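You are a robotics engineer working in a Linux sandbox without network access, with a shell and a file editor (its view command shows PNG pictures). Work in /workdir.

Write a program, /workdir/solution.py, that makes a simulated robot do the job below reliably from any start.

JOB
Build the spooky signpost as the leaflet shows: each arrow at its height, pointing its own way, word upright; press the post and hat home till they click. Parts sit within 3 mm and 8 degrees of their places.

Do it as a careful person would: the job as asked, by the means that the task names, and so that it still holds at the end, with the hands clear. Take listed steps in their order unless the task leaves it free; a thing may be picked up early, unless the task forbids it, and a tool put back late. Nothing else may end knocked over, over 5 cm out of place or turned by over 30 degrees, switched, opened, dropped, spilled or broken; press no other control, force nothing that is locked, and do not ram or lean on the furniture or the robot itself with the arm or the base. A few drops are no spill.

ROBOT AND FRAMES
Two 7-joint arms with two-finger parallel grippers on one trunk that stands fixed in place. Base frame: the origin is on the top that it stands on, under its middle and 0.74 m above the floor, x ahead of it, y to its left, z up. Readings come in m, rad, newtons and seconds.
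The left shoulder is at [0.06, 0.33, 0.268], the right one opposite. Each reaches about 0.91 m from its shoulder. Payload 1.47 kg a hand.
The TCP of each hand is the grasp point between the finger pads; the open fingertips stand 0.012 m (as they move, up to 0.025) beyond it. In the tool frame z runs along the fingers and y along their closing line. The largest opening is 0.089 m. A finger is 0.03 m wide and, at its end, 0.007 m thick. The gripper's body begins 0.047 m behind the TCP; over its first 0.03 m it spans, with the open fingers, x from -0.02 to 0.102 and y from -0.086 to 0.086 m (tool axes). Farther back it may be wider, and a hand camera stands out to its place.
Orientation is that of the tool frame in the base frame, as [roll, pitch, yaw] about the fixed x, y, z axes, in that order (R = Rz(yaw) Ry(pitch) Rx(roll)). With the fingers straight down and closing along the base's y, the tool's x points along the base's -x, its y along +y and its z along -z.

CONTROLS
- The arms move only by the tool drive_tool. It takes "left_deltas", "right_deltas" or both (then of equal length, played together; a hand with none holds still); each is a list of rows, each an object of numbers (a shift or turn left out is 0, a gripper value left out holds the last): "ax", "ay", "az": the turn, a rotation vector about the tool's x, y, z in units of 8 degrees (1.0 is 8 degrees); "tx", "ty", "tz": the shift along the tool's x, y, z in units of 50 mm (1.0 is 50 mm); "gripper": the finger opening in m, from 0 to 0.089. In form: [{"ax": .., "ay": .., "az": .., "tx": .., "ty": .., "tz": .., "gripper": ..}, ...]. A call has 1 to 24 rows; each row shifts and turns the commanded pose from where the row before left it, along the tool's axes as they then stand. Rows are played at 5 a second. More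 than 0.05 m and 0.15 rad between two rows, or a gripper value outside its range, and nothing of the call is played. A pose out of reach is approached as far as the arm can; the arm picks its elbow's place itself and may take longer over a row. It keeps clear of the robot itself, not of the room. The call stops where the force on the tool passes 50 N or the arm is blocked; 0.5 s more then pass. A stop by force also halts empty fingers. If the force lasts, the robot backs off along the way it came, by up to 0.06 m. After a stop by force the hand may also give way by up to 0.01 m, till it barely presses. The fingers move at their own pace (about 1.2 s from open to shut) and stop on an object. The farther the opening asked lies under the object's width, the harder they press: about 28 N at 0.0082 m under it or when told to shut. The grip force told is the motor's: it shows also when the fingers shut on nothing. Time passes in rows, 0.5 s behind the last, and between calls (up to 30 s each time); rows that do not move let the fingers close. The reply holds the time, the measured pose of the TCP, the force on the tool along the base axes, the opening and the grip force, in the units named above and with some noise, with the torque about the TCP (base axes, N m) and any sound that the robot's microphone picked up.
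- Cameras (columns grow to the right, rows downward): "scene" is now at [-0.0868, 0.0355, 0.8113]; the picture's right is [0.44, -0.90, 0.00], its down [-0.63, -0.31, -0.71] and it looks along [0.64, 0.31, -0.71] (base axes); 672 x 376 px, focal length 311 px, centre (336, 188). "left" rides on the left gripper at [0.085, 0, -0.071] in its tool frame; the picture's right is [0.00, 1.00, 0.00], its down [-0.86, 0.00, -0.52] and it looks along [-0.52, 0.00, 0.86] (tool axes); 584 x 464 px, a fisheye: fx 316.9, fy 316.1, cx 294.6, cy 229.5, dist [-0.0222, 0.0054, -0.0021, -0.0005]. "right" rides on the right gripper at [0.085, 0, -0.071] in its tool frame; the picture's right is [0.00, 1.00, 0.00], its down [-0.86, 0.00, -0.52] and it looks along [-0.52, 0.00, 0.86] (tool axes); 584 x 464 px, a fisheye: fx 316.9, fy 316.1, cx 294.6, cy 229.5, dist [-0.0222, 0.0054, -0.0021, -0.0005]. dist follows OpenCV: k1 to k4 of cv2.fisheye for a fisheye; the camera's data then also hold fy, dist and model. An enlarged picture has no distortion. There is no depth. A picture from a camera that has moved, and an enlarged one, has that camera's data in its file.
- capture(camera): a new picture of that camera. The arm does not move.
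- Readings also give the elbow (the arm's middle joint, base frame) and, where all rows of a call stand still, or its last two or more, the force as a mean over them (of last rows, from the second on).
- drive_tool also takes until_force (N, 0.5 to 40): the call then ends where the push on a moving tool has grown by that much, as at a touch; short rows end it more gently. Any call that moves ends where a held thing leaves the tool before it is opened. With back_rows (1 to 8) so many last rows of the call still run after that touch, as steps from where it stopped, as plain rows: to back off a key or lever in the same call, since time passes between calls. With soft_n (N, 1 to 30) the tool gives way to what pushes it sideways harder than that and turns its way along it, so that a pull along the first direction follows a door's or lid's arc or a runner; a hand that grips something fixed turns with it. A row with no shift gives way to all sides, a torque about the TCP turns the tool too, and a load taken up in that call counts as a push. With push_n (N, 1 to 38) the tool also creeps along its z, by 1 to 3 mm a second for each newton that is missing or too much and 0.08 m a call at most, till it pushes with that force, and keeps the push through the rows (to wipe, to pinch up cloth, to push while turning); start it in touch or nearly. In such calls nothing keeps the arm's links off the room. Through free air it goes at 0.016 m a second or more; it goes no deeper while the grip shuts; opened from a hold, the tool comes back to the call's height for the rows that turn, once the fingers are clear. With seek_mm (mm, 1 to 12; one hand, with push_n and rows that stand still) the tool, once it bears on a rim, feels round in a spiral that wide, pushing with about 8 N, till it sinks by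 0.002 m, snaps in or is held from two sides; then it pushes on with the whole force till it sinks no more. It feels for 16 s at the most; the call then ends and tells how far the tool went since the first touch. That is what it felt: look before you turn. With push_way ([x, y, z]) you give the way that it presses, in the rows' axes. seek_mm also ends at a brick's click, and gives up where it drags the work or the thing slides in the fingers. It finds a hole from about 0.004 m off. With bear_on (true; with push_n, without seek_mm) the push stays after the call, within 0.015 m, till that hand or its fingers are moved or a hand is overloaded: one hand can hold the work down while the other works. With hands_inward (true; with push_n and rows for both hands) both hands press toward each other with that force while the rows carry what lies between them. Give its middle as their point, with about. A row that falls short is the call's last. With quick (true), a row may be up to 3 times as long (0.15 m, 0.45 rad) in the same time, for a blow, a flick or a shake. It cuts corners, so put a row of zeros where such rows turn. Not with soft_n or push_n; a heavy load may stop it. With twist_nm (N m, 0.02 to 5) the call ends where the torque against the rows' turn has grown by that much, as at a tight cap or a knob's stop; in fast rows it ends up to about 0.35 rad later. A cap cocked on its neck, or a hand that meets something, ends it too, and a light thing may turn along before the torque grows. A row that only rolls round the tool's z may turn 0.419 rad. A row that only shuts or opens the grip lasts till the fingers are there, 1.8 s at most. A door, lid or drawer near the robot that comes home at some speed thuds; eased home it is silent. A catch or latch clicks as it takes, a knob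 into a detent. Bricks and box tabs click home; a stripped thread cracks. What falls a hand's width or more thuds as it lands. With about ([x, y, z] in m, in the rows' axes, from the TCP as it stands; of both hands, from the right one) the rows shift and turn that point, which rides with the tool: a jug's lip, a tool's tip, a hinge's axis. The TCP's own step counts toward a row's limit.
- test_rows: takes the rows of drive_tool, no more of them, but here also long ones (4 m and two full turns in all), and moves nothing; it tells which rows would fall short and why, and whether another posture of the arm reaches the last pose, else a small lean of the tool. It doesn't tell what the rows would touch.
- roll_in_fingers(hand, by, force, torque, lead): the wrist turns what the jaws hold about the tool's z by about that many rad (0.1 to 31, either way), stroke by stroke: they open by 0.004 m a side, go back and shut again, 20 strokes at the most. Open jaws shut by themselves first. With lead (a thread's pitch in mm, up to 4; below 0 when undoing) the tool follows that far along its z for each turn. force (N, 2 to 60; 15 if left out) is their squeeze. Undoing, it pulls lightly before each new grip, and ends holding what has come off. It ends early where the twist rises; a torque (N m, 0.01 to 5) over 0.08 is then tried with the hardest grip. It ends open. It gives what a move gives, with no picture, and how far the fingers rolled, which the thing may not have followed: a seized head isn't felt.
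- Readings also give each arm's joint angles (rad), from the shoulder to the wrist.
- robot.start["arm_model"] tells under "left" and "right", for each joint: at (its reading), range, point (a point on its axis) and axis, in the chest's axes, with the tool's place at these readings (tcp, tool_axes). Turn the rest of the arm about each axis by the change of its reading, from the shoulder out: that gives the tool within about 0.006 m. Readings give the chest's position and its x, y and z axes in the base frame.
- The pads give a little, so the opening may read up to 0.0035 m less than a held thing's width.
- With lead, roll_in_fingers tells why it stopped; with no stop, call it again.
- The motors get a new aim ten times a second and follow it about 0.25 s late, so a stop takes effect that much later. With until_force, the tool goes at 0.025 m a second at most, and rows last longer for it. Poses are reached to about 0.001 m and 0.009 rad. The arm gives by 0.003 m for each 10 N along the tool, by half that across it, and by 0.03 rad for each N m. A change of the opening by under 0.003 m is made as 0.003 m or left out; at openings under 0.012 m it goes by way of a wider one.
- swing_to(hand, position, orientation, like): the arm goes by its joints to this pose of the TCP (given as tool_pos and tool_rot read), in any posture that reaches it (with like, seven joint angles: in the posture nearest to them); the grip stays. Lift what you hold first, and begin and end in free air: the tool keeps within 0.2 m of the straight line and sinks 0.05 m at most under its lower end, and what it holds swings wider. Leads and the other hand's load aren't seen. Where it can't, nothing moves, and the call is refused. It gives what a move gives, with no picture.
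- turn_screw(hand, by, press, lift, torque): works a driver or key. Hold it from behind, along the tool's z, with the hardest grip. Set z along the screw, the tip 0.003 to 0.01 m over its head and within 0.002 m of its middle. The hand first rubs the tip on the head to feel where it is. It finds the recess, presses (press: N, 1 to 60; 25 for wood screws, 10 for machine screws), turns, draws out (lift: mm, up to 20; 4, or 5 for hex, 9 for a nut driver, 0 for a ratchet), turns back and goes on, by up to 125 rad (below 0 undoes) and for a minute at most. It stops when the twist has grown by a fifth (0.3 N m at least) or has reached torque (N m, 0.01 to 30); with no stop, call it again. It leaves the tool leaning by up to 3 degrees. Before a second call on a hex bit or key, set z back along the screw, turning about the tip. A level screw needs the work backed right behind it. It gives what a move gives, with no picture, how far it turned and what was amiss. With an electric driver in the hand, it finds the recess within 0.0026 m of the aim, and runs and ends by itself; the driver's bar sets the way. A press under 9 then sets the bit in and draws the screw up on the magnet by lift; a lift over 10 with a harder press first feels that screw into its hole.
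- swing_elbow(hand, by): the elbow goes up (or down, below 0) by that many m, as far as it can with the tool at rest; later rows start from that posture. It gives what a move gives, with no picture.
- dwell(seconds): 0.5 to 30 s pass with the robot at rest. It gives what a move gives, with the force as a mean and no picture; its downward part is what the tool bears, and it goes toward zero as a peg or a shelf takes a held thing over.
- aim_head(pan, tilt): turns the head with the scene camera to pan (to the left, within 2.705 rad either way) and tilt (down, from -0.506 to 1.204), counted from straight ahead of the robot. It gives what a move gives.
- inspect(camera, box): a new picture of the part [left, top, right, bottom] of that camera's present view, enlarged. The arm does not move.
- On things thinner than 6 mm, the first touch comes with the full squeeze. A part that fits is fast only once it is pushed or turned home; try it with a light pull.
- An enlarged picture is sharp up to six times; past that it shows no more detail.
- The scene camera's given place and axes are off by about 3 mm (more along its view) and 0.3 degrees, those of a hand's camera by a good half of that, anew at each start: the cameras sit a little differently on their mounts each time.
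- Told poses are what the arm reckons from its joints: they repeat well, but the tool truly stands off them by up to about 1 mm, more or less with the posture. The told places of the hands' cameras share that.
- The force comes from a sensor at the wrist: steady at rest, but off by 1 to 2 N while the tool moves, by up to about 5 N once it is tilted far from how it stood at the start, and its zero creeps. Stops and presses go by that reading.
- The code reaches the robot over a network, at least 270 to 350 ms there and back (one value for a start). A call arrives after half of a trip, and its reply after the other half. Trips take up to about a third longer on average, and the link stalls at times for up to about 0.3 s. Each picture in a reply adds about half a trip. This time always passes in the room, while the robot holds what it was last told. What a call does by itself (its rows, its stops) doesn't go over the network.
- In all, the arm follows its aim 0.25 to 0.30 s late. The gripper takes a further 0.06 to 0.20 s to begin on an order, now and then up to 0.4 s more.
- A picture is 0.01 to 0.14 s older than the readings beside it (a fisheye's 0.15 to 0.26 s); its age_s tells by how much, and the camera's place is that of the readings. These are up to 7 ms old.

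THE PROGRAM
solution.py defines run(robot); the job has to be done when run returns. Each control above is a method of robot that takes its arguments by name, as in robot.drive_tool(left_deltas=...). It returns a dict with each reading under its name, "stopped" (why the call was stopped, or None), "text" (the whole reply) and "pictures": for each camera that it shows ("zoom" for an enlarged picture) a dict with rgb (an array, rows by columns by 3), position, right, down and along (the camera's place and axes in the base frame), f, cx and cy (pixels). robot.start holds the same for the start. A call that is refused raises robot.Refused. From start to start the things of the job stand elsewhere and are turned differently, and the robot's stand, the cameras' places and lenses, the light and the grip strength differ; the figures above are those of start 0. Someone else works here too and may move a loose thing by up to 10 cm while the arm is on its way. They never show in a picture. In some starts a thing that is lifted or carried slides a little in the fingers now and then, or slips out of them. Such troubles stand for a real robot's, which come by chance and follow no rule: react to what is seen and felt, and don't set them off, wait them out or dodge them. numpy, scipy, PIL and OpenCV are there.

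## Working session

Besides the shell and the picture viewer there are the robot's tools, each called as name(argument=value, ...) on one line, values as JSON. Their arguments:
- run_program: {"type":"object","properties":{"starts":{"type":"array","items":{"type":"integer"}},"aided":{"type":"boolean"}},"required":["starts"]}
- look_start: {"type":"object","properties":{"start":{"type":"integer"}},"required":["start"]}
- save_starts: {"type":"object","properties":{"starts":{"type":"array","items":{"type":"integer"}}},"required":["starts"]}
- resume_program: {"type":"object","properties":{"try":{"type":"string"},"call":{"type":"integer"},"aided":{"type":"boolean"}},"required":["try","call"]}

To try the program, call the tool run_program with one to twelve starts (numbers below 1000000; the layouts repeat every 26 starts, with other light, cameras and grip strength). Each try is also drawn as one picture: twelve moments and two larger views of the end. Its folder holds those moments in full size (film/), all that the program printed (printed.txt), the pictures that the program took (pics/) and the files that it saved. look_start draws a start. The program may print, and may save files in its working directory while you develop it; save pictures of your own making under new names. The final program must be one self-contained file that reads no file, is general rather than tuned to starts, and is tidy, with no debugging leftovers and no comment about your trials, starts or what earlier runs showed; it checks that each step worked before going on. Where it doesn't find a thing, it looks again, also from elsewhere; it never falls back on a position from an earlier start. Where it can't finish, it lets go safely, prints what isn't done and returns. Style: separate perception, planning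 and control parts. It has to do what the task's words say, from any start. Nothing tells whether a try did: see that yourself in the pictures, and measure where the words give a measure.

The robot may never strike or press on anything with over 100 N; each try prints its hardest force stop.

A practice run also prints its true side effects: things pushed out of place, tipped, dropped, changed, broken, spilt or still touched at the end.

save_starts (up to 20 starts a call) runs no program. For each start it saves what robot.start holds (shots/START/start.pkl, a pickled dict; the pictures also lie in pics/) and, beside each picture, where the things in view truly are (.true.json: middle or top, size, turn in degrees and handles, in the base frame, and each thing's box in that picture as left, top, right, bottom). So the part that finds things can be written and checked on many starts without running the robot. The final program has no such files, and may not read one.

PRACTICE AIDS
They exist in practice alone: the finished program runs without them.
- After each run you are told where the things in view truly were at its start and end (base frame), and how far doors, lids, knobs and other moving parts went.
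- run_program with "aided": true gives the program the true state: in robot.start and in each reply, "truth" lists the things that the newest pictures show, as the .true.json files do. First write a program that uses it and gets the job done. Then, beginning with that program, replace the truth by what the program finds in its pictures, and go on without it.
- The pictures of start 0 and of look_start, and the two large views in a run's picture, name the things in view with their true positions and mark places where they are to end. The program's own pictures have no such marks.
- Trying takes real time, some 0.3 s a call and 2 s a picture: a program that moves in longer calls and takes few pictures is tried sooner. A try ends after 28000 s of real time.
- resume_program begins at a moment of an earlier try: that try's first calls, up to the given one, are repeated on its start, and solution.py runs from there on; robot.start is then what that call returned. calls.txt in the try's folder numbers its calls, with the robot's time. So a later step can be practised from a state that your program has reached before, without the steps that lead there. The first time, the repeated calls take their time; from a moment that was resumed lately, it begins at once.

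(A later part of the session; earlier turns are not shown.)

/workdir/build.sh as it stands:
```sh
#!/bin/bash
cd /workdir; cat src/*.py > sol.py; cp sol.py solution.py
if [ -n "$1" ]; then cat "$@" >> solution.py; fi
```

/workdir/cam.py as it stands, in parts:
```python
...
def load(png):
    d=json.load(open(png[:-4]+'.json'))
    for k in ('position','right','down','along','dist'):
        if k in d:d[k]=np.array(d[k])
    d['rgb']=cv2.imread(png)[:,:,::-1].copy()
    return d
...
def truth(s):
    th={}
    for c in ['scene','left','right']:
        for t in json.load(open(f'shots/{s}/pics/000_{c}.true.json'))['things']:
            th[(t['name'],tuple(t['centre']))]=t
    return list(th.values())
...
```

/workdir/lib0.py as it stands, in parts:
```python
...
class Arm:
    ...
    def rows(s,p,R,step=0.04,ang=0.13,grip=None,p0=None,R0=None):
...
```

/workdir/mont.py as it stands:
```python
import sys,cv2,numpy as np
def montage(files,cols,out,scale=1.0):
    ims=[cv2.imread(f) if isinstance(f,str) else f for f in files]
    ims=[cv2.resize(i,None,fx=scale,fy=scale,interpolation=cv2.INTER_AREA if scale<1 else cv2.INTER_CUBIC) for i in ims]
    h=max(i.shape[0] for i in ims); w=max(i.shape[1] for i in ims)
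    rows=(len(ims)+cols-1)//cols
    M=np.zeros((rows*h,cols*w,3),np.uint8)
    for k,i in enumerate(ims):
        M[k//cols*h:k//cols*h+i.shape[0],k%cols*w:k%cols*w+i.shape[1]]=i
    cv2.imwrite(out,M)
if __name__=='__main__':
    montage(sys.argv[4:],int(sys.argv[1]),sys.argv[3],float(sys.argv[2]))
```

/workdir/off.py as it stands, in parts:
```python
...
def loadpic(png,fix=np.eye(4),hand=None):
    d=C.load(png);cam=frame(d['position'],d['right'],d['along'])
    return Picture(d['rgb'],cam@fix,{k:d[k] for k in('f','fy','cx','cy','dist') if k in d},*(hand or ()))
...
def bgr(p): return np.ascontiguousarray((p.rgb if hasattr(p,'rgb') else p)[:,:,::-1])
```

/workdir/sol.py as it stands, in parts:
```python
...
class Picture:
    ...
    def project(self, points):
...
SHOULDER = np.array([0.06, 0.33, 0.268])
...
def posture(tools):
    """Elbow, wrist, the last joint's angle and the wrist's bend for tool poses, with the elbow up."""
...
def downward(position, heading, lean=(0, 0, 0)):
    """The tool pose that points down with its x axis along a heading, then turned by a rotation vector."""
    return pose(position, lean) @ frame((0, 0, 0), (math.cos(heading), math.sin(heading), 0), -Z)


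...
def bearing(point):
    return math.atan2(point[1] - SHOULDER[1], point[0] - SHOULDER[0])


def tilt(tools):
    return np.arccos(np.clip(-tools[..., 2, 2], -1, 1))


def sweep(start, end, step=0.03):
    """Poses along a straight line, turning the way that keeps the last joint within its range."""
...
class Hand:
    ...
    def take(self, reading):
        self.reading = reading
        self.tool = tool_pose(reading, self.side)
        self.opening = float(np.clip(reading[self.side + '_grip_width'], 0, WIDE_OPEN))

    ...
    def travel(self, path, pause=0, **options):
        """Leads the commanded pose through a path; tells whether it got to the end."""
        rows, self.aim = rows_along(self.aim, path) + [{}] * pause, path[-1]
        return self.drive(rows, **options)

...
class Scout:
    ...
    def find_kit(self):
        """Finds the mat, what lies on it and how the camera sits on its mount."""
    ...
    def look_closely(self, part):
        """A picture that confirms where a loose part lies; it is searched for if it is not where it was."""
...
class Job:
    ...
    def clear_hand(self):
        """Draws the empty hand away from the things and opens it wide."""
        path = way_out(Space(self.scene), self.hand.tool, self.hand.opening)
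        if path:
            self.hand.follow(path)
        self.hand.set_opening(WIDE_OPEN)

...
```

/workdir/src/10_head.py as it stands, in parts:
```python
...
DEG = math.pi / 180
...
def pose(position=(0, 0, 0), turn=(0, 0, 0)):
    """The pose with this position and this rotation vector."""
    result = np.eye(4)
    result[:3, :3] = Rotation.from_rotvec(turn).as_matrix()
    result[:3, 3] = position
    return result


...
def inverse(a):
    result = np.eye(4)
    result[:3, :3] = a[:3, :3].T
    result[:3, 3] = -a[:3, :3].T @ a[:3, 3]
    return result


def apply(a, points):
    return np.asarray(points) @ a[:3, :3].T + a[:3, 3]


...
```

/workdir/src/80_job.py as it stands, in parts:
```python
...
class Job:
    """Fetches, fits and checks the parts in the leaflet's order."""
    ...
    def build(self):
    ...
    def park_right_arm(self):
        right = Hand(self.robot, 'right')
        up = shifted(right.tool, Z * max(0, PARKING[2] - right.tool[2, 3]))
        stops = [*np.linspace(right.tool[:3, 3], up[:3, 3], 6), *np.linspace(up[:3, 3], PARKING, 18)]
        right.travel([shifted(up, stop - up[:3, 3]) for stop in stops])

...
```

```bash
cd /workdir && cut -c1-230 runs/014_start52/log.txt | head -80; ls runs/014_start52; sed -n 1,200p runs/014_start52/calls.txt | cut -c1-200 | sed -n 40,62p
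```

```text
   0.0 c0 picture #1 (0.0s)
   0.0 c0 picture #2 (0.0s)
   6.7 c2   drive 1 {} pos [400.1 420.7 298.4] F [0.2 0.  0.2] w 88.7  
  14.6 c5 picture #3 (0.0s)
  14.6 c5 find_board 0.78 [544.3 423.8   0. ] ypr[50.4 -0.  -0. ]  (2.9s)
  20.6 c7 picture #4 (0.0s)
  20.6 c8 picture #5 (0.0s)
  20.6 c9 picture #6 (0.0s)
  20.6 c10 picture #7 (0.0s)
  20.6 c11 picture #8 (0.0s)
  20.6 c12 picture #9 (0.0s)
  20.6 c13 picture #10 (0.0s)
  20.6 c13 find moss 0.79[545.2 420.8  20.5] (0.2s)
  20.6 c13   locate in note_loose_parts 0.75 [409.5 376.4   6. ] ypr[49.9  0.   0.2] ERR[-0.3  0.3 -0. ] tilt 0.2/0.0
  20.6 c13 find white 0.81[591.1 286.9  18.3] (0.4s)
  20.6 c13 find green 0.86[408.7 291.9  16. ] (0.5s)
  20.6 c13 find tan 0.90[618.7 384.6  11. ] 0.84[591.7 178.1  12.2] 0.84[485.8 161.8   8.1] (1.0s)
  20.6 c13 find purple 0.82[699.5 487.4  16. ] (0.7s)
  20.6 c13 find orange 0.87[508.3 240.6  16. ] (1.4s)
  20.6 c13 find yellow 0.94[684.7 589.   16. ] (1.0s)
  20.6 c13 find black 0.69[710.8 320.4  32. ] (0.6s)
  34.0 c15 picture #11 (0.0s)
  38.5 c17 picture #12 (0.0s)
  42.9 c19 picture #13 (0.0s)
  46.5 c21 picture #14 (0.0s)
  46.5 c21 calibrate mount [ 1.7 -1.5  3.3] ypr[-0.  -0.  -0.1] base 0.82 ERR[-0.6 -0.8 -0.5] tilt 0.2/0.0 (0.3s)
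  46.5 c21 ===== post
  48.5 c22   drive 1 {} pos [544.6 421.8 124.2] F [ 0.   0.4 -0.2] w 88.7  
  52.9 c23   drive 12 {} pos [367.9 409.5 249. ] F [ 0.1  0.4 -0.1] w 88.7 STOP stopped in row 12 (left hand): the arm was blocked (forearm on something outside); the commanded pose is now the measured one 
  52.9 c23 fetch raised Trouble('the hand was stopped (stopped in row 12 (left hand): the arm was blocked (forearm on something outside); the commanded pose is now the measured one)')
  54.0 c24   drive 1 {} pos [367.8 409.6 249.1] F [ 0.1  0.6 -0.1] w 88.7  
  56.7 c25   drive 2 {} pos [356.9 406.1 251.3] F [0.2 0.5 0.3] w 88.7 STOP stopped in row 2 (left hand): the arm was blocked (forearm on something outside); the commanded pose is now the measured one 
  56.7 c25 fetch raised Trouble('the hand was stopped (stopped in row 2 (left hand): the arm was blocked (forearm on something outside); the commanded pose is now the measured one)')
  57.9 c26   drive 1 {} pos [357.  406.1 251.3] F [0.  0.6 0.2] w 88.7  
  59.3 c28 picture #15 (0.0s)
  59.3 c28 locate_loose 0.92 [410.  374.6   6. ] ypr[50.3  0.2 -0.1] ERR[ 0.  -1.1 -0. ] tilt 0.2/0.0 (0.1s)
  59.3 c28 choose_pick w12 open 28 tilt 0 cost 0.0 inpart [  0.    0.  166.6] ypr[180.   0. 180.] (0.4s)
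  63.0 c29   drive 24 {} pos [357.5 408.4 251.3] F [ 0.5  0.2 -0.1] w 88.7 STOP stopped in row 5 (left hand): the arm was blocked (forearm on something outside); the commanded pose is now the measured one 
  63.0 c29 fetch raised Trouble('the hand was stopped (stopped in row 5 (left hand): the arm was blocked (forearm on something outside); the commanded pose is now the measured one)')
  64.2 c30   drive 1 {} pos [357.6 408.4 251.3] F [0.3 0.4 0. ] w 88.7  
  65.7 c32 picture #16 (0.0s)
  65.7 c32 locate_loose 0.76 [409.6 375.    5.9] ypr[49.8  0.2 -0.2] ERR[-0.4 -0.6 -0.1] tilt 0.3/0.0 (0.1s)
  65.7 c32 choose_pick w12 open 28 tilt 0 cost 0.0 inpart [  0.    0.  166.6] ypr[180.   0. 180.] (0.3s)
  69.2 c33   drive 24 {} pos [374.3 411.7 247.7] F [-0.2  0.3  0.1] w 88.7 STOP stopped in row 9 (left hand): the arm was blocked (forearm on something outside); the commanded pose is now the measured one 
  69.2 c33 fetch raised Trouble('the hand was stopped (stopped in row 9 (left hand): the arm was blocked (forearm on something outside); the commanded pose is now the measured one)')
  70.4 c34   drive 1 {} pos [374.2 411.8 247.7] F [-0.5  0.2  0.1] w 88.7  
  72.1 c36 picture #17 (0.0s)
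  72.1 c36 locate_loose 0.93 [409.5 374.7   5.8] ypr[50.3  0.3  0.1] ERR[-0.2 -1.1 -0.2] tilt 0.3/0.0 (0.1s)
  72.1 c36 choose_pick w12 open 28 tilt 0 cost 0.0 inpart [  0.    0.  166.6] ypr[180.   0. 180.] (0.2s)
  77.6 c37   drive 24 {} pos [409.9 402.6 239. ] F [ 0.   0.3 -0.4] w 88.7 STOP stopped in row 19 (left hand): the arm was blocked (forearm on something outside); the commanded pose is now the measured one 
  77.6 c37 fetch raised Trouble('the hand was stopped (stopped in row 19 (left hand): the arm was blocked (forearm on something outside); the commanded pose is now the measured one)')
  78.7 c38   drive 1 {} pos [409.9 402.5 239. ] F [-0.1  0.3 -0.1] w 88.7  
  80.9 c40 picture #18 (0.0s)
  80.9 c40 locate_loose 0.93 [409.7 375.6   5.8] ypr[50.  -0.2  0.1] ERR[-0.4 -0.7 -0.2] tilt 0.2/0.0 (0.1s)
  80.9 c40 choose_pick w12 open 28 tilt 0 cost 0.0 inpart [  0.    0.  166.6] ypr[180.   0. 180.] (0.3s)
  85.1 c42 picture #19 (0.0s)
  85.1 c42 look_again True [410.  375.2   6.1] ypr[49.9 -0.1 -0.1] ERR[-0.3 -0.7  0.1] tilt 0.2/0.0 (0.1s)
  85.1 c42 choose_pick w12 open 28 tilt 0 cost 0.0 inpart [  0.    0.  166.6] ypr[180.   0. 180.] (0.3s)
  88.3 c43   drive 1 {} pos [409.5 375.4 227.1] F [ 0.1  0.3 -0.5] w 28.3  
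  98.0 c49   drive 11 {'until_force': 5.0} pos [409.2 375.2 175.3] F [-0.1  0.7  0.1] w 28.3  
 105.0 c54   drive 1 {} pos [409.2 374.9 172. ] F [-0.1  0.5  0. ] w 12.0  
 107.4 c55 fetch None (0.9s)
 108.6 c57 picture #20 (0.0s)
 108.6 c57 locate_held 0.87 change [ 0.9 -1.1  0. ] ypr[ 0.1  0.3 -0.2] ERR[-0.2 -1.4 -0.1] tilt 0.3/0.0 (0.3s)
 108.6 c57 plan_delivery final True slide 0 tilt 0 (0.3s)
 113.5 c60 picture #21 (0.0s)
 113.5 c60 locate_held 0.91 change [-0.   0.1  0. ] ypr[-0.  -0.   0.1] ERR[ 0.2 -0.9 -0.6] tilt 0.2/0.0 (0.1s)
 113.5 c61 picture #22 (0.0s)
 113.5 c61   locate in look_at_mouth group 0.97 shift[ 0.   0.1 -0. ] turn -0.04
 125.1 c67   drive 12 {'until_force': 4} pos [542.9 417.6 183.1] F [ 0.5  0.1 -0.8] w 12.0  
 126.2 c68   drive 1 {'until_force': 5.0} pos [543.  417.7 181.4] F [ 0.1  0.2 -0.5] w 12.0  
 128.4 c69   drive 6 {'push_n': 30, 'push_way': [0.01, -0.01, 1.0]} pos [544.4 418.2 164.1] F [-1.9  1.7 15.6] w 12.0  HEARD snap
 128.4 c69      ["left joints allow a turn about the tool's z of: [1.396, -5.411]", 'heard: snap', 'hardest press of base, trunk or arm so far: 111 N', 'stops so far: 5']
 128.4 c69 lower True at [  1.4  -0.  -16.5] slide 0 (0.0s)
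 130.6 c70   drive 1 {} pos [543.9 418.5 164. ] F [-0.1  0.2  0.1] w 20.7  
 130.6 c70 deliver True (1.0s)
 134.3 c72   drive 1 {} pos [542.4 418.6 162.8] F [-0.3  0.6 -0.3] w 88.7  
 137.4 c73   drive 7 {} pos [442.1 346.2 240.8] F [ 0.1  0.3 -0.1] w 88.7 STOP stopped in row 7 (left hand): the arm was blocked (upper arm on something outside); the commanded pose is now the measured one 
 137.4 c73 look_at_seat raised Trouble('the hand was stopped (stopped in row 7 (left hand): the arm was blocked (upper arm on something outside); the commanded pose is now the measured one)')
 137.4 c73 check raised Trouble('the hand was stopped (stopped in row 7 (left hand): the arm was blocked (upper arm on something outside); the commanded pose is now the measured one)')
calls.txt
film
film.png
log.txt
pics
pk
printed.txt
solution.py
40 81.3 s inspect
41 85.1 s drive_tool
42 85.5 s inspect
43 88.3 s drive_tool
44 89.6 s drive_tool
45 90.9 s drive_tool
46 92.2 s drive_tool
47 93.5 s drive_tool
48 94.8 s drive_tool
49 98.0 s drive_tool
50 99.3 s drive_tool
51 100.6 s drive_tool
52 101.9 s drive_tool
53 103.2 s drive_tool
54 105.0 s drive_tool
55 107.4 s drive_tool
56 108.6 s drive_tool
57 109.1 s inspect
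58 112.4 s drive_tool
59 113.5 s drive_tool
60 114.0 s inspect
61 114.7 s inspect
62 116.3 s drive_tool
```

View /workdir/runs/014_start52/film.png

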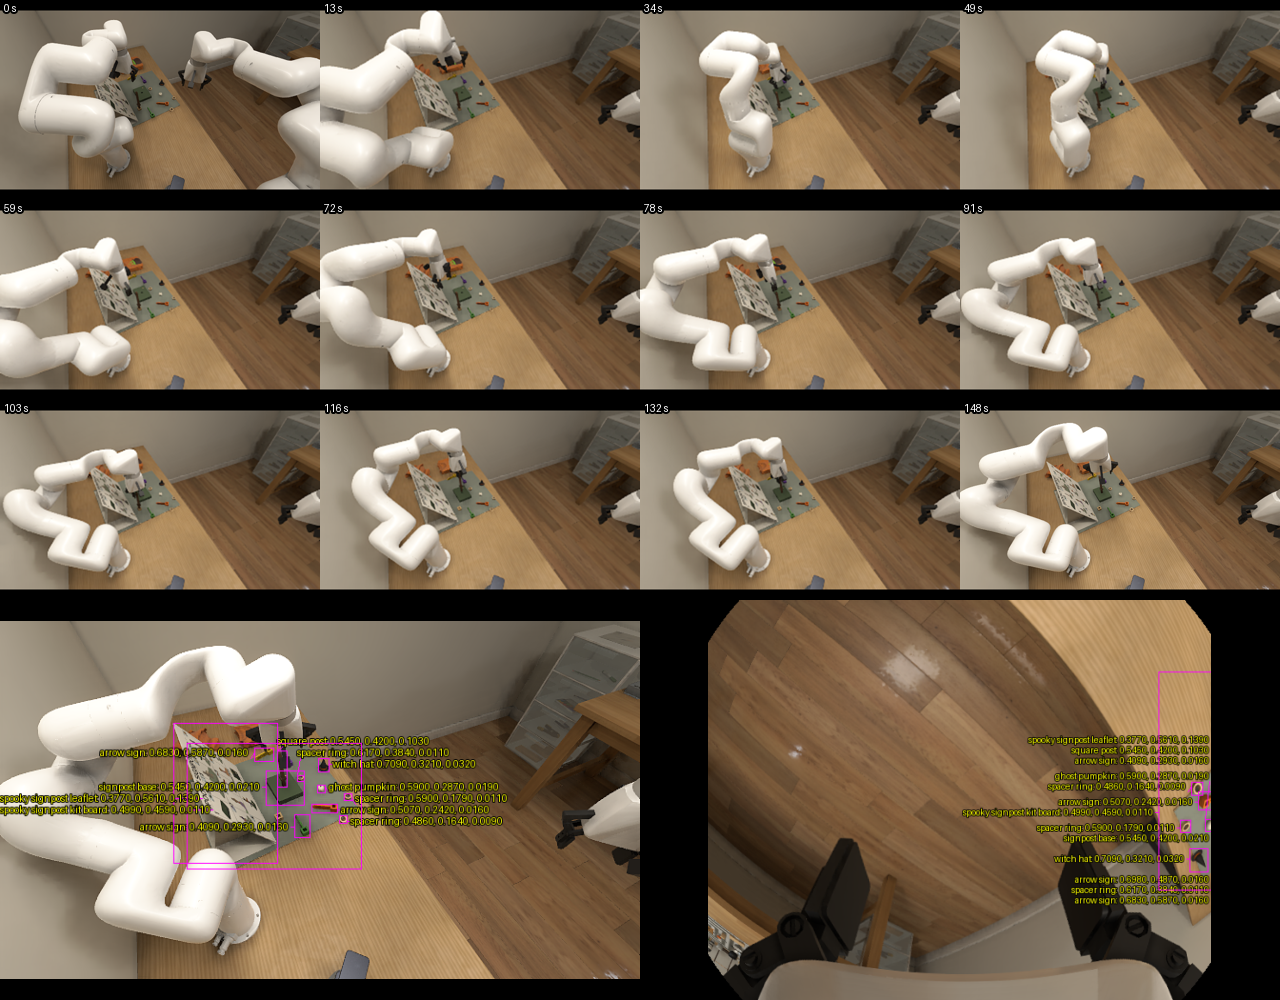

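```bash
cd /workdir
python - <<'EOF'
import pickle,numpy as np
np.set_printoptions(precision=3,suppress=True,linewidth=160)
for n in range(26):
    s=pickle.load(open(f'shots/{n}/start.pkl','rb'))
    print(n,np.array(s['left_tool_pos']),np.array(s['left_elbow']),np.array(s['left_joint angles']),np.array(s['right_tool_pos']),np.array(s['right_elbow']))
s=pickle.load(open(f'shots/0/start.pkl','rb'))
import pprint;pprint.pprint(s['arm_model']['left'],width=200);print(s['text'][-900:])
EOF
cat > dev_elbow.py <<'EOF'


def run(robot):
    import pickle
    np.set_printoptions(precision=2,suppress=True,linewidth=160)
    job=Job(robot);job.park_right_arm();h=job.hand;rec=[];f=open('log.txt','w')
    def note(tag):
        r=h.reading;e,w,roll,b=posture(h.tool)
        rec.append((tag,h.tool,r['left_joint angles'],r['left_elbow']))
        print(tag,'%.1f'%r['time'],h.tool[:3,3],'q',np.array(r['left_joint angles']),'elb',np.array(r['left_elbow']),'model',e,'roll %.2f'%roll,r['stopped'],file=f,flush=True)
    def go(t,tag,n=4):
        p=sweep(h.aim,t)
        for i in range(0,len(p),n):
            ok=h.travel(p[i:i+n]);note(tag)
            if not ok:return
    def swing_up(by):
        h.take(robot.swing_elbow(hand='left',by=by));note('swing');print(h.reading['text'].split('\n')[0][:200],file=f)
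    note('start');swing_up(.1)
    P=np.array([.52,.33,.33])
    go(downward(P,0),'move')
    for a in (60,120,150,120,60,0,-60,-120,-150,-60,0): go(downward(P,a*DEG),'spin%d'%a,8)
    swing_up(.1)
    for q in ((.4,.33,.33),(.4,.1,.33),(.65,.2,.3),(.6,.55,.33),(.52,.33,.33)): go(downward(q,0),'shift')
    swing_up(.1)
    for l in (X*.4,-X*.4,Y*.4,-Y*.4,0*X): go(downward(P,0,l),'lean',8)
    swing_up(.1)
    pickle.dump(rec,open('rec.pkl','wb'))
EOF
./build.sh dev_elbow.py
```

```text
0 [0.405 0.434 0.35 ] [0.032 0.231 0.548] [-1.025 -0.49   0.555  2.075  0.251  1.494  2.595] [0.462 0.027 0.271] [ 0.149 -0.262  0.544]
1 [0.368 0.525 0.311] [0.02  0.276 0.558] [-0.789 -0.398  0.185  2.187  0.073  1.347  2.508] [0.501 0.029 0.27 ] [ 0.181 -0.253  0.529]
2 [0.396 0.461 0.27 ] [0.04  0.228 0.547] [-1.091 -0.49   0.604  2.299  0.284  1.271  2.512] [0.456 0.081 0.265] [ 0.164 -0.23   0.529]
3 [0.332 0.502 0.359] [0.008 0.232 0.544] [-0.949 -0.55   0.276  2.149  0.143  1.527  2.424] [0.456 0.082 0.261] [ 0.163 -0.229  0.528]
4 [0.385 0.513 0.289] [0.044 0.257 0.556] [-1.044 -0.403  0.447  2.22   0.178  1.292  2.468] [0.388 0.048 0.288] [ 0.11  -0.275  0.556]
5 [0.43  0.476 0.278] [0.064 0.258 0.557] [-1.155 -0.358  0.681  2.171  0.234  1.264  2.56 ] [0.39  0.034 0.28 ] [ 0.105 -0.282  0.558]
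6 [0.366 0.526 0.359] [0.036 0.261 0.557] [-1.    -0.41   0.335  2.04   0.131  1.491  2.442] [0.463 0.021 0.275] [ 0.146 -0.265  0.546]
7 [0.376 0.519 0.322] [0.029 0.27  0.558] [-0.883 -0.396  0.279  2.143  0.108  1.379  2.498] [0.39  0.03  0.356] [ 0.104 -0.284  0.559]
8 [0.36  0.531 0.32 ] [0.027 0.263 0.556] [-0.93  -0.421  0.276  2.169  0.113  1.377  2.445] [0.387 0.06  0.307] [ 0.114 -0.269  0.554]
9 [0.422 0.463 0.327] [0.039 0.275 0.56 ] [-0.838 -0.349  0.405  2.077  0.138  1.391  2.66 ] [0.454 0.091 0.296] [ 0.165 -0.223  0.525]
10 [0.384 0.54  0.319] [0.046 0.279 0.561] [-0.969 -0.335  0.332  2.098  0.112  1.365  2.464] [0.459 0.064 0.252] [ 0.159 -0.238  0.533]
11 [0.424 0.513 0.35 ] [0.061 0.29  0.563] [-0.993 -0.269  0.45   1.941  0.117  1.445  2.571] [0.513 0.004 0.272] [ 0.184 -0.269  0.531]
12 [0.37  0.411 0.334] [-0.009  0.221  0.536] [-0.841 -0.604  0.422  2.224  0.236  1.484  2.632] [0.462 0.031 0.278] [ 0.15  -0.26   0.543]
13 [0.409 0.493 0.266] [0.041 0.284 0.562] [-0.822 -0.325  0.344  2.239  0.113  1.213  2.606] [0.462 0.03  0.259] [ 0.152 -0.261  0.543]
14 [0.429 0.476 0.273] [0.056 0.272 0.56 ] [-1.009 -0.323  0.559  2.187  0.182  1.236  2.609] [0.389 0.044 0.331] [ 0.109 -0.277  0.557]
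15 [0.331 0.433 0.359] [-0.017  0.201  0.525] [-0.908 -0.691  0.354  2.215  0.223  1.587  2.515] [0.39  0.035 0.295] [ 0.104 -0.282  0.558]
16 [0.447 0.463 0.269] [0.062 0.284 0.562] [-0.96  -0.272  0.567  2.159  0.155  1.216  2.679] [0.39  0.037 0.281] [ 0.106 -0.28   0.558]
17 [0.4   0.5   0.264] [0.03  0.294 0.562] [-0.67  -0.328  0.182  2.265  0.063  1.201  2.62 ] [0.39  0.037 0.289] [ 0.106 -0.281  0.558]
18 [0.34  0.474 0.359] [-0.004  0.23   0.541] [-0.88  -0.578  0.283  2.164  0.152  1.536  2.494] [0.388 0.052 0.285] [ 0.111 -0.273  0.556]
19 [0.369 0.524 0.313] [0.019 0.279 0.558] [-0.766 -0.394  0.169  2.178  0.068  1.353  2.519] [0.388 0.052 0.288] [ 0.112 -0.272  0.555]
20 [0.346 0.515 0.358] [-0.004  0.277  0.554] [-0.654 -0.457  0.059  2.105  0.028  1.497  2.539] [0.388 0.052 0.298] [ 0.111 -0.273  0.556]
21 [0.438 0.475 0.352] [0.057 0.286 0.562] [-0.922 -0.283  0.469  1.941  0.126  1.456  2.66 ] [0.384 0.078 0.344] [ 0.122 -0.256  0.55 ]
22 [0.326 0.456 0.359] [-0.037  0.244  0.536] [-0.667 -0.627  0.15   2.213  0.089  1.55   2.597] [0.39  0.04  0.311] [ 0.107 -0.28   0.558]
23 [0.353 0.508 0.354] [0.027 0.237 0.549] [-1.04  -0.497  0.368  2.11   0.173  1.499  2.417] [0.389 0.042 0.315] [ 0.107 -0.278  0.557]
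24 [0.323 0.425 0.359] [-0.041  0.22   0.526] [-0.74  -0.695  0.253  2.239  0.162  1.581  2.599] [0.39  0.03  0.353] [ 0.104 -0.284  0.559]
25 [0.405 0.496 0.263] [0.048 0.269 0.559] [-0.983 -0.354  0.471  2.255  0.168  1.208  2.545] [0.389 0.048 0.338] [ 0.111 -0.275  0.556]
{'at': [-1.02538, -0.49044, 0.55501, 2.07537, 0.25133, 1.49435, 2.59478],
 'axis': [[0.0, 0.0, -1.0], [-0.8549, 0.5188, 0.0], [0.2444, 0.4027, -0.8821], [-0.4855, 0.8383, 0.2482], [-0.853, -0.5164, 0.0759], [-0.5179, 0.8554, 0.0002], [-0.0003, -0.0004, 1.0]],
 'point': [[0.06, 0.33, 0.0], [0.06, 0.33, 0.0], [-0.0116, 0.212, 0.2585], [0.0325, 0.2313, 0.2795], [0.3395, 0.3946, 0.3284], [0.3395, 0.3946, 0.3284], [0.4045, 0.434, 0.2314]],
 'range': [[-3.05433, 3.05433], [-2.02458, 2.05949], [-3.05433, 3.05433], [-0.05236, 3.15905], [-3.05433, 3.05433], [-1.65806, 3.10669], [-3.05433, 3.05433]],
 'slides': [False, False, False, False, False, False, False],
 'tcp': [0.4045, 0.4341, 0.0816],
 'tool_axes': [[-1.0, 0.0024, -0.0003], [0.0024, 1.0, 0.0004], [0.0003, 0.0004, -1.0]]}
time: 0.0
left_tool_pos: [0.4046, 0.4341, 0.3496]
left_tool_rot: [3.142, 0.0, 3.14]
left_force: [0.0, 0.0, 0.0]
left_moment: [0.0, 0.0, 0.0]
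left_grip_width: 0.0889
left_grip_force: 0.0
left_joint angles: [-1.025, -0.49, 0.555, 2.075, 0.251, 1.494, 2.595]
left_elbow: [0.032, 0.2309, 0.548]
right_tool_pos: [0.4622, 0.0274, 0.271]
right_tool_rot: [3.14, 0.002, -3.142]
right_force: [0.0, 0.0, 0.0]
right_moment: [0.0, 0.0, 0.0]
right_grip_width: 0.0889
right_grip_force: 0.0
right_joint angles: [0.569, 0.209, 0.178, 1.663, -0.038, 1.271, -2.388]
right_elbow: [0.1488, -0.262, 0.544]
chest position: [-0.0, 0.0001, 0.2679]
chest axes: [[1.0, 0.0, 0.0], [0.0, 1.0, 0.0], [0.0, 0.0, 1.0]]
head pan, tilt: [0.452, 0.784]
```

run_program(starts=[52], aided=true)

```text
start 52: the program ran to its end; ended at 80 s after 39 calls; force stops 0; side effects: none; picture: runs/015_start52/film.png
truly, at the start (base frame, m): signpost base middle [0.545, 0.42, 0.021], turned 50.0 degrees; ghost pumpkin middle [0.59, 0.287, 0.019], turned 106.0 degrees; arrow sign middle [0.409, 0.293, 0.016], turned 49.0 degrees; spacer ring middle [0.59, 0.179, 0.011], turned -32.0 degrees; arrow sign middle [0.698, 0.487, 0.016], turned 50.0 degrees; spacer ring middle [0.486, 0.164, 0.009], turned -60.0 degrees; arrow sign middle [0.507, 0.242, 0.016], turned 106.0 degrees; spacer ring middle [0.617, 0.384, 0.011], turned 126.0 degrees; arrow sign middle [0.683, 0.587, 0.016], turned 155.0 degrees; square post middle [0.41, 0.376, 0.095], turned 50.0 degrees; witch hat middle [0.709, 0.321, 0.032], turned -93.0 degrees; spooky signpost leaflet middle [0.377, 0.561, 0.139], turned 50.0 degrees; spooky signpost kit board middle [0.499, 0.459, 0.011], turned 50.0 degrees
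truly, at the end (base frame, m): signpost base middle [0.545, 0.42, 0.021], turned 50.0 degrees; ghost pumpkin middle [0.59, 0.287, 0.019], turned 106.0 degrees; arrow sign middle [0.409, 0.293, 0.016], turned 49.0 degrees; spacer ring middle [0.59, 0.179, 0.011], turned -32.0 degrees; arrow sign middle [0.698, 0.487, 0.016], turned 50.0 degrees; spacer ring middle [0.486, 0.164, 0.009], turned -60.0 degrees; arrow sign middle [0.507, 0.242, 0.016], turned 106.0 degrees; spacer ring middle [0.617, 0.384, 0.011], turned 126.0 degrees; arrow sign middle [0.683, 0.587, 0.016], turned 155.0 degrees; square post middle [0.41, 0.376, 0.095], turned 50.0 degrees; witch hat middle [0.709, 0.321, 0.032], turned -93.0 degrees; spooky signpost kit board middle [0.499, 0.459, 0.011], turned 50.0 degrees; spooky signpost leaflet middle [0.377, 0.561, 0.139], turned 50.0 degrees
```

```bash
cd /workdir && cut -c1-220 runs/015_start52/log.txt
```

```text
start 0.0 [0.4  0.42 0.3 ] q [-0.8  -0.48  0.44  2.25  0.2   1.34  2.68] elb [0.01 0.25 0.55] model [-0.01  0.31  0.56] roll 2.88 None
swing 7.0 [0.4  0.42 0.3 ] q [-0.57 -0.45  0.25  2.25  0.11  1.32  2.77] elb [-0.    0.28  0.55] model [-0.01  0.31  0.56] roll 2.88 None
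time: 7.0
move 8.8 [0.42 0.41 0.3 ] q [-0.46 -0.38  0.22  2.19  0.08  1.33  2.31] elb [0.01 0.29 0.56] model [0.   0.32 0.56] roll 2.39 None
move 10.5 [0.44 0.39 0.31] q [-0.36 -0.32  0.18  2.13  0.06  1.33  1.84] elb [0.02 0.31 0.56] model [0.02 0.32 0.56] roll 1.89 None
move 12.3 [0.46 0.37 0.32] q [-0.28 -0.25  0.15  2.05  0.04  1.34  1.36] elb [0.04 0.32 0.56] model [0.04 0.33 0.56] roll 1.39 None
move 14.0 [0.48 0.36 0.32] q [-0.21 -0.19  0.13  1.97  0.02  1.35  0.87] elb [0.06 0.32 0.57] model [0.06 0.33 0.57] roll 0.89 None
move 15.8 [0.5  0.34 0.33] q [-0.15 -0.12  0.12  1.89  0.01  1.37  0.37] elb [0.08 0.33 0.56] model [0.08 0.33 0.57] roll 0.38 None
move 17.4 [0.52 0.33 0.33] q [-0.12 -0.07  0.12  1.83  0.    1.38 -0.01] elb [0.09 0.33 0.56] model [0.09 0.33 0.56] roll -0.00 None
spin60 19.9 [0.52 0.33 0.33] q [-0.15 -0.07  0.14  1.83  0.01  1.38  1.04] elb [0.09 0.33 0.56] model [0.09 0.33 0.56] roll 1.05 None
spin120 22.4 [0.52 0.33 0.33] q [-0.17 -0.07  0.17  1.82  0.01  1.39  2.09] elb [0.09 0.33 0.56] model [0.09 0.33 0.56] roll 2.10 None
spin150 24.2 [0.52 0.33 0.33] q [-0.18 -0.07  0.18  1.82  0.01  1.39  2.61] elb [0.09 0.33 0.56] model [0.09 0.33 0.56] roll 2.62 None
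spin120 26.0 [0.52 0.33 0.33] q [-0.17 -0.07  0.16  1.82  0.01  1.39  2.08] elb [0.09 0.33 0.56] model [0.09 0.33 0.56] roll 2.09 None
spin60 28.8 [0.52 0.33 0.33] q [-0.13 -0.07  0.13  1.82  0.01  1.39  1.03] elb [0.09 0.33 0.56] model [0.09 0.33 0.56] roll 1.04 None
spin0 31.3 [0.52 0.33 0.33] q [-0.1  -0.07  0.1   1.82  0.01  1.38 -0.01] elb [0.09 0.33 0.56] model [0.09 0.33 0.56] roll -0.00 None
spin-60 34.0 [0.52 0.33 0.33] q [-0.07 -0.07  0.06  1.83  0.01  1.38 -1.05] elb [0.09 0.33 0.56] model [0.09 0.33 0.56] roll -1.05 None
spin-120 36.5 [0.52 0.33 0.33] q [-0.03 -0.07  0.03  1.82  0.01  1.39 -2.1 ] elb [0.09 0.33 0.56] model [0.09 0.33 0.56] roll -2.10 None
spin-150 38.4 [0.52 0.33 0.33] q [-0.02 -0.07  0.01  1.82  0.01  1.39 -2.62] elb [0.09 0.33 0.56] model [0.09 0.33 0.56] roll -2.62 None
spin-60 40.9 [0.52 0.33 0.33] q [-0.04 -0.07  0.04  1.82  0.    1.38 -1.57] elb [0.09 0.33 0.56] model [0.09 0.33 0.56] roll -1.57 None
spin-60 42.6 [0.52 0.33 0.33] q [-0.05 -0.07  0.05  1.82  0.    1.38 -1.05] elb [0.09 0.33 0.56] model [0.09 0.33 0.56] roll -1.05 None
spin0 45.1 [0.52 0.33 0.33] q [-0.08 -0.07  0.07  1.82  0.    1.39 -0.  ] elb [0.09 0.33 0.56] model [0.09 0.33 0.56] roll -0.00 None
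swing 46.4 [0.52 0.33 0.33] q [-0.08 -0.07  0.07  1.82  0.    1.39 -0.01] elb [0.09 0.33 0.56] model [0.09 0.33 0.56] roll -0.00 None
time: 46.4
shift 48.1 [0.4  0.33 0.33] q [-0.11 -0.48  0.09  2.2   0.04  1.42 -0.04] elb [-0.03  0.32  0.55] model [-0.03  0.33  0.55] roll -0.00 None
shift 49.9 [0.4  0.22 0.33] q [-0.02 -0.43  0.28  2.15  0.11  1.41  0.21] elb [-0.02  0.31  0.55] model [-0.    0.35  0.56] roll 0.33 None
shift 51.6 [0.4  0.1  0.33] q [ 0.05 -0.27  0.47  1.99  0.12  1.39  0.49] elb [0.03 0.31 0.56] model [0.05 0.34 0.57] roll 0.59 None
shift 53.4 [0.5  0.14 0.32] q [-0.01  0.    0.42  1.78 -0.    1.36  0.41] elb [0.11 0.31 0.56] model [0.11 0.31 0.56] roll 0.40 None
shift 55.1 [0.6  0.18 0.31] q [-0.03  0.31  0.37  1.45 -0.11  1.41  0.34] elb [0.2  0.32 0.53] model [0.19 0.29 0.53] roll 0.27 None
shift 56.4 [0.65 0.2  0.3 ] q [-0.01  0.49  0.34  1.2  -0.16  1.48  0.3 ] elb [0.24 0.32 0.5 ] model [0.23 0.29 0.51] roll 0.21 None
shift 58.2 [0.63 0.32 0.31] q [-0.2   0.35  0.28  1.37 -0.1   1.44  0.08] elb [0.21 0.34 0.53] model [0.21 0.33 0.53] roll 0.02 None
shift 60.8 [0.62 0.43 0.32] q [-0.35  0.32  0.21  1.38 -0.07  1.45 -0.14] elb [0.2  0.37 0.53] model [0.2  0.36 0.53] roll -0.19 None
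shift 62.8 [0.6  0.55 0.33] q [-0.48  0.4   0.13  1.23 -0.05  1.52 -0.36] elb [0.21 0.4  0.52] model [0.21 0.39 0.52] roll -0.39 None
shift 65.3 [0.56 0.44 0.33] q [-0.39  0.12  0.19  1.61 -0.02  1.42 -0.2 ] elb [0.14 0.35 0.55] model [0.14 0.35 0.55] roll -0.22 None
shift 67.1 [0.52 0.33 0.33] q [-0.28 -0.07  0.27  1.83  0.02  1.38 -0.02] elb [0.09 0.32 0.56] model [0.09 0.33 0.56] roll -0.00 None
swing 68.3 [0.52 0.33 0.33] q [-0.28 -0.07  0.27  1.83  0.02  1.38 -0.02] elb [0.09 0.33 0.56] model [0.09 0.33 0.56] roll -0.01 None
time: 68.3
lean 69.8 [0.52 0.33 0.33] q [-0.2  -0.04  0.39  1.82 -0.38  1.44  0.25] elb [0.1  0.32 0.56] model [0.1  0.32 0.56] roll 0.19 None
lean 72.0 [0.52 0.33 0.33] q [-0.35 -0.03  0.14  1.81  0.4   1.46 -0.27] elb [0.1  0.34 0.56] model [0.1  0.34 0.56] roll -0.20 None
lean 74.2 [0.52 0.33 0.33] q [-0.26  0.32  0.33  1.32 -0.08  1.91  0.07] elb [0.2  0.35 0.53] model [0.2  0.33 0.53] roll -0.00 None
lean 76.4 [0.52 0.33 0.33] q [-0.3  -0.38  0.26  2.25  0.14  0.87 -0.12] elb [0.   0.3  0.56] model [0.   0.33 0.56] roll -0.01 None
lean 78.2 [0.52 0.33 0.33] q [-0.31 -0.07  0.3   1.82  0.02  1.39 -0.02] elb [0.09 0.32 0.56] model [0.09 0.33 0.56] roll -0.00 None
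swing 79.5 [0.52 0.33 0.33] q [-0.31 -0.07  0.3   1.82  0.02  1.38 -0.02] elb [0.09 0.32 0.56] model [0.09 0.33 0.56] roll -0.01 None
time: 79.5
```

```bash
cd /workdir && cat > dev_elbow.py <<'EOF'


def run(robot):
    import pickle
    np.set_printoptions(precision=2,suppress=True,linewidth=160)
    job=Job(robot);job.park_right_arm();h=job.hand;rec=[];f=open('log.txt','w')
    def note(tag):
        r=h.reading;e,w,roll,b=posture(h.tool)
        rec.append((tag,h.tool,r['left_joint angles'],r['left_elbow']))
        print(tag,'%.1f'%r['time'],h.tool[:3,3],'tilt %.0f'%(tilt(h.tool)/DEG),'q',np.array(r['left_joint angles']),'elb',np.array(r['left_elbow']),'model',e,'roll %.2f'%roll,r['stopped'],file=f,flush=True)
        pickle.dump(rec,open('rec.pkl','wb'))
        if np.linalg.norm(e-r['left_elbow'])>.17: raise SystemError
    drive=h.drive
    def chunks(rows,**o):
        for i in range(0,len(rows),4):
            ok=drive(rows[i:i+4],**o);note('row%d'%i)
            if not ok:return False
        return True
    h.drive=chunks
    try:
        job.scout.find_kit();job.clear_hand();job.scout.look_closely(job.scene.post)
    except SystemError: pass
    q=np.array(h.reading['left_joint angles']);e,w,roll,b=posture(h.tool)
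    like=[-bearing(w),-abs(q[1]),0,q[3],0,q[5],float(roll)]
    h.take(robot.swing_to(hand='left',position=h.reading['left_tool_pos'],orientation=h.reading['left_tool_rot'],like=like));print(np.array(like),h.reading['text'][:100],file=f);note('swing_to')
EOF
./build.sh dev_elbow.py
```

```text
(no output)
```

run_program(starts=[52], aided=true)

```text
start 52: the program crashed; ended at 72 s after 42 calls; force stops 0; side effects: none; picture: runs/016_start52/film.png
truly, at the start (base frame, m): signpost base middle [0.545, 0.42, 0.021], turned 50.0 degrees; ghost pumpkin middle [0.59, 0.287, 0.019], turned 106.0 degrees; arrow sign middle [0.409, 0.293, 0.016], turned 49.0 degrees; spacer ring middle [0.59, 0.179, 0.011], turned -32.0 degrees; arrow sign middle [0.698, 0.487, 0.016], turned 50.0 degrees; spacer ring middle [0.486, 0.164, 0.009], turned -60.0 degrees; arrow sign middle [0.507, 0.242, 0.016], turned 106.0 degrees; spacer ring middle [0.617, 0.384, 0.011], turned 126.0 degrees; arrow sign middle [0.683, 0.587, 0.016], turned 155.0 degrees; square post middle [0.41, 0.376, 0.095], turned 50.0 degrees; witch hat middle [0.709, 0.321, 0.032], turned -93.0 degrees; spooky signpost leaflet middle [0.377, 0.561, 0.139], turned 50.0 degrees; spooky signpost kit board middle [0.499, 0.459, 0.011], turned 50.0 degrees
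truly, at the end (base frame, m): signpost base middle [0.545, 0.42, 0.021], turned 50.0 degrees; ghost pumpkin middle [0.59, 0.287, 0.019], turned 106.0 degrees; arrow sign middle [0.409, 0.293, 0.016], turned 49.0 degrees; spacer ring middle [0.59, 0.179, 0.011], turned -32.0 degrees; arrow sign middle [0.698, 0.487, 0.016], turned 50.0 degrees; spacer ring middle [0.486, 0.164, 0.009], turned -60.0 degrees; arrow sign middle [0.507, 0.242, 0.016], turned 106.0 degrees; spacer ring middle [0.617, 0.384, 0.011], turned 126.0 degrees; arrow sign middle [0.683, 0.587, 0.016], turned 155.0 degrees; square post middle [0.41, 0.376, 0.095], turned 50.0 degrees; witch hat middle [0.709, 0.321, 0.032], turned -93.0 degrees; spooky signpost leaflet middle [0.377, 0.561, 0.139], turned 50.0 degrees; spooky signpost kit board middle [0.499, 0.459, 0.011], turned 50.0 degrees
Traceback (most recent call last):
  File "solution.py", line 1763, in run
    job.scout.find_kit();job.clear_hand();job.scout.look_closely(job.scene.post)
                                          ~~~~~~~~~~~~~~~~~~~~~~^^^^^^^^^^^^^^^^
  File "solution.py", line 1509, in look_closely
    picture = self.view(points, 35 * DEG, range_, 12 * MM, part, subject=points[::len(points) // 40], used=used)
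  File "solution.py", line 1444, in view
    self.go(Space(self.scene, without).viewpoint(middle, slant, range_, self.hand.tool, self.hand.opening, **wishes))
    ~~~~~~~^^^^^^^^^^^^^^^^^^^^^^^^^^^^^^^^^^^^^^^^^^^^^^^^^^^^^^^^^^^^^^^^^^^^^^^^^^^^^^^^^^^^^^^^^^^^^^^^^^^^^^^^^^
  File "solution.py", line 1439, in go
    self.hand.follow(Space(self.scene).route(self.hand.tool, tool, self.hand.opening, load))
    ~~~~~~~~~~~~~~~~^^^^^^^^^^^^^^^^^^^^^^^^^^^^^^^^^^^^^^^^^^^^^^^^^^^^^^^^^^^^^^^^^^^^^^^^
  File "solution.py", line 1371, in follow
    raise Trouble(f"the hand was stopped ({self.reading['stopped']})")
<run_path>.Trouble: the hand was stopped (stopped in row 3 (left hand): the arm was blocked (forearm on something outside); the commanded pose is now the measured one)
```

```bash
cd /workdir && cut -c1-220 runs/016_start52/log.txt
```

```text
row0 7.3 [0.4  0.42 0.37] tilt 1 q [-0.78 -0.47  0.39  2.05  0.18  1.52  2.59] elb [0.01 0.25 0.55] model [-0.01  0.31  0.56] roll 2.77 None
row4 9.1 [0.4  0.41 0.37] tilt 5 q [-0.66 -0.52  0.31  2.11  0.18  1.45  2.14] elb [-0.01  0.26  0.55] model [-0.03  0.31  0.55] roll 2.31 None
row8 10.8 [0.41 0.4  0.37] tilt 9 q [-0.53 -0.55  0.23  2.16  0.17  1.38  1.71] elb [-0.03  0.26  0.54] model [-0.04  0.31  0.55] roll 1.85 None
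row12 12.6 [0.41 0.39 0.37] tilt 13 q [-0.41 -0.6   0.16  2.23  0.15  1.3   1.28] elb [-0.05  0.27  0.54] model [-0.06  0.31  0.54] roll 1.39 None
row16 14.3 [0.41 0.37 0.37] tilt 16 q [-0.28 -0.64  0.09  2.28  0.12  1.22  0.86] elb [-0.07  0.29  0.53] model [-0.07  0.31  0.53] roll 0.94 None
row20 16.0 [0.42 0.36 0.37] tilt 20 q [-0.15 -0.68  0.02  2.34  0.07  1.14  0.46] elb [-0.08  0.31  0.53] model [-0.08  0.31  0.53] roll 0.48 None
row24 17.8 [0.42 0.35 0.37] tilt 24 q [-0.02 -0.72 -0.04  2.4  -0.01  1.05  0.06] elb [-0.09  0.33  0.52] model [-0.09  0.32  0.52] roll 0.03 None
row28 19.1 [0.42 0.35 0.37] tilt 25 q [ 0.01 -0.74 -0.06  2.41 -0.02  1.03 -0.03] elb [-0.1   0.34  0.52] model [-0.1   0.32  0.52] roll -0.08 None
row0 23.9 [0.49 0.37 0.36] tilt 15 q [ 0.11 -0.36 -0.19  2.1  -0.03  1.13 -0.41] elb [0.01 0.35 0.56] model [0.01 0.32 0.56] roll -0.47 None
row4 25.6 [0.57 0.39 0.34] tilt 6 q [ 0.13  0.04 -0.28  1.7   0.07  1.33 -0.86] elb [0.12 0.34 0.56] model [0.12 0.34 0.56] roll -0.84 None
row8 27.0 [0.58 0.39 0.34] tilt 4 q [ 0.11  0.14 -0.28  1.57  0.09  1.4  -0.96] elb [0.15 0.34 0.55] model [0.15 0.34 0.55] roll -0.93 None
row0 40.1 [0.57 0.41 0.24] tilt 5 q [ 0.06  0.14 -0.26  1.84  0.13  1.19 -1.5 ] elb [0.15 0.34 0.55] model [0.15 0.35 0.55] roll -1.45 None
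row4 42.0 [0.55 0.42 0.15] tilt 7 q [-0.01  0.22 -0.22  2.01  0.2   0.98 -2.06] elb [0.17 0.34 0.54] model [0.17 0.36 0.54] roll -2.00 None
row8 43.3 [0.54 0.42 0.12] tilt 8 q [-0.04  0.26 -0.21  2.03  0.22  0.94 -2.21] elb [0.18 0.35 0.54] model [0.18 0.36 0.54] roll -2.13 None
row0 45.7 [0.54 0.42 0.12] tilt 6 q [ 0.02  0.22 -0.26  2.09  0.21  0.86 -1.72] elb [0.17 0.34 0.54] model [0.17 0.36 0.54] roll -1.63 None
row4 47.6 [0.54 0.42 0.12] tilt 6 q [ 0.07  0.19 -0.3   2.15  0.2   0.77 -1.22] elb [0.16 0.34 0.55] model [0.16 0.35 0.55] roll -1.14 None
row8 49.3 [0.55 0.42 0.12] tilt 7 q [ 0.12  0.16 -0.34  2.21  0.19  0.68 -0.73] elb [0.16 0.34 0.55] model [0.15 0.35 0.55] roll -0.64 None
row12 50.6 [0.55 0.42 0.12] tilt 8 q [ 0.14  0.15 -0.35  2.23  0.18  0.65 -0.6 ] elb [0.15 0.33 0.55] model [0.15 0.35 0.55] roll -0.52 None
row0 53.0 [0.55 0.42 0.13] tilt 6 q [ 0.19  0.15 -0.38  2.21  0.12  0.67 -0.17] elb [0.16 0.33 0.55] model [0.15 0.35 0.55] roll -0.10 None
row4 54.7 [0.55 0.42 0.12] tilt 6 q [ 0.26  0.17 -0.43  2.2   0.04  0.69  0.38] elb [0.16 0.33 0.55] model [0.16 0.35 0.55] roll 0.45 None
row8 56.4 [0.55 0.42 0.12] tilt 7 q [ 0.33  0.19 -0.49  2.17 -0.01  0.73  0.93] elb [0.16 0.32 0.55] model [0.16 0.35 0.55] roll 0.99 None
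row12 57.9 [0.55 0.42 0.12] tilt 8 q [ 0.42  0.21 -0.59  2.16 -0.01  0.75  1.17] elb [0.17 0.31 0.54] model [0.16 0.34 0.55] roll 1.25 None
row0 60.3 [0.54 0.42 0.12] tilt 7 q [ 0.46  0.26 -0.63  2.1   0.04  0.84  1.6 ] elb [0.18 0.31 0.54] model [0.17 0.35 0.54] roll 1.71 None
row4 62.0 [0.54 0.42 0.12] tilt 8 q [ 0.5   0.31 -0.68  2.03  0.1   0.93  2.02] elb [0.19 0.3  0.53] model [0.18 0.35 0.54] roll 2.16 None
row8 63.3 [0.54 0.42 0.12] tilt 8 q [ 0.51  0.33 -0.69  2.01  0.11  0.95  2.12] elb [0.19 0.29 0.53] model [0.18 0.35 0.54] roll 2.27 None
row0 65.5 [0.54 0.42 0.12] tilt 8 q [ 0.5   0.33 -0.69  2.01  0.11  0.95  2.12] elb [0.19 0.29 0.53] model [0.18 0.35 0.54] roll 2.27 None
row0 67.6 [0.52 0.42 0.19] tilt 6 q [ 0.57  0.08 -0.74  2.06 -0.04  1.08  2.24] elb [0.13 0.33 0.56] model [0.13 0.34 0.56] roll 2.27 None
row4 69.4 [0.41 0.41 0.23] tilt 2 q [ 0.48 -0.52 -0.63  2.42 -0.32  1.14  2.59] elb [-0.02  0.41  0.54] model [-0.01  0.31  0.56] roll 2.30 None
row8 72.0 [0.37 0.41 0.25] tilt 4 q [ 0.34 -0.69 -0.51  2.51 -0.3   1.2   2.62] elb [-0.07  0.4   0.52] model [-0.05  0.3   0.54] roll 2.31 stopped in row 3 (left hand): the arm was blocked (forearm on something outside)
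```

```bash
cd /workdir && cat > t_wall.py <<'EOF'
from off import *
ims=[]
for n in (0,3,5,11,17,22,24,20):
    p=loadpic(f'shots/{n}/pics/000_scene.png');b=[t for t in C.truth(n) if t['name']=='signpost base'][0];B=pose((*b['centre'][:2],0),Z*b['yaw']*DEG)
    im=bgr(p).copy()
    for v,c in ((.4,(0,255,0)),(.5,(0,0,255)),(.6,(255,0,0))):
        px=p.project(apply(B,[(u,v,0) for u in np.linspace(-.7,.8,16)]))
        cv2.polylines(im,[px.astype(np.int32)],False,c,1,cv2.LINE_AA)
    cv2.putText(im,'%d yaw%.0f sh v%.2f'%(n,b['yaw'],apply(inverse(B),SHOULDER)[1]),(5,20),0,.6,(255,255,255),1)
    ims.append(im[:,:450])
montage(ims,4,'v/a.png',1)
EOF
python t_wall.py
```

```text
(no output)
```

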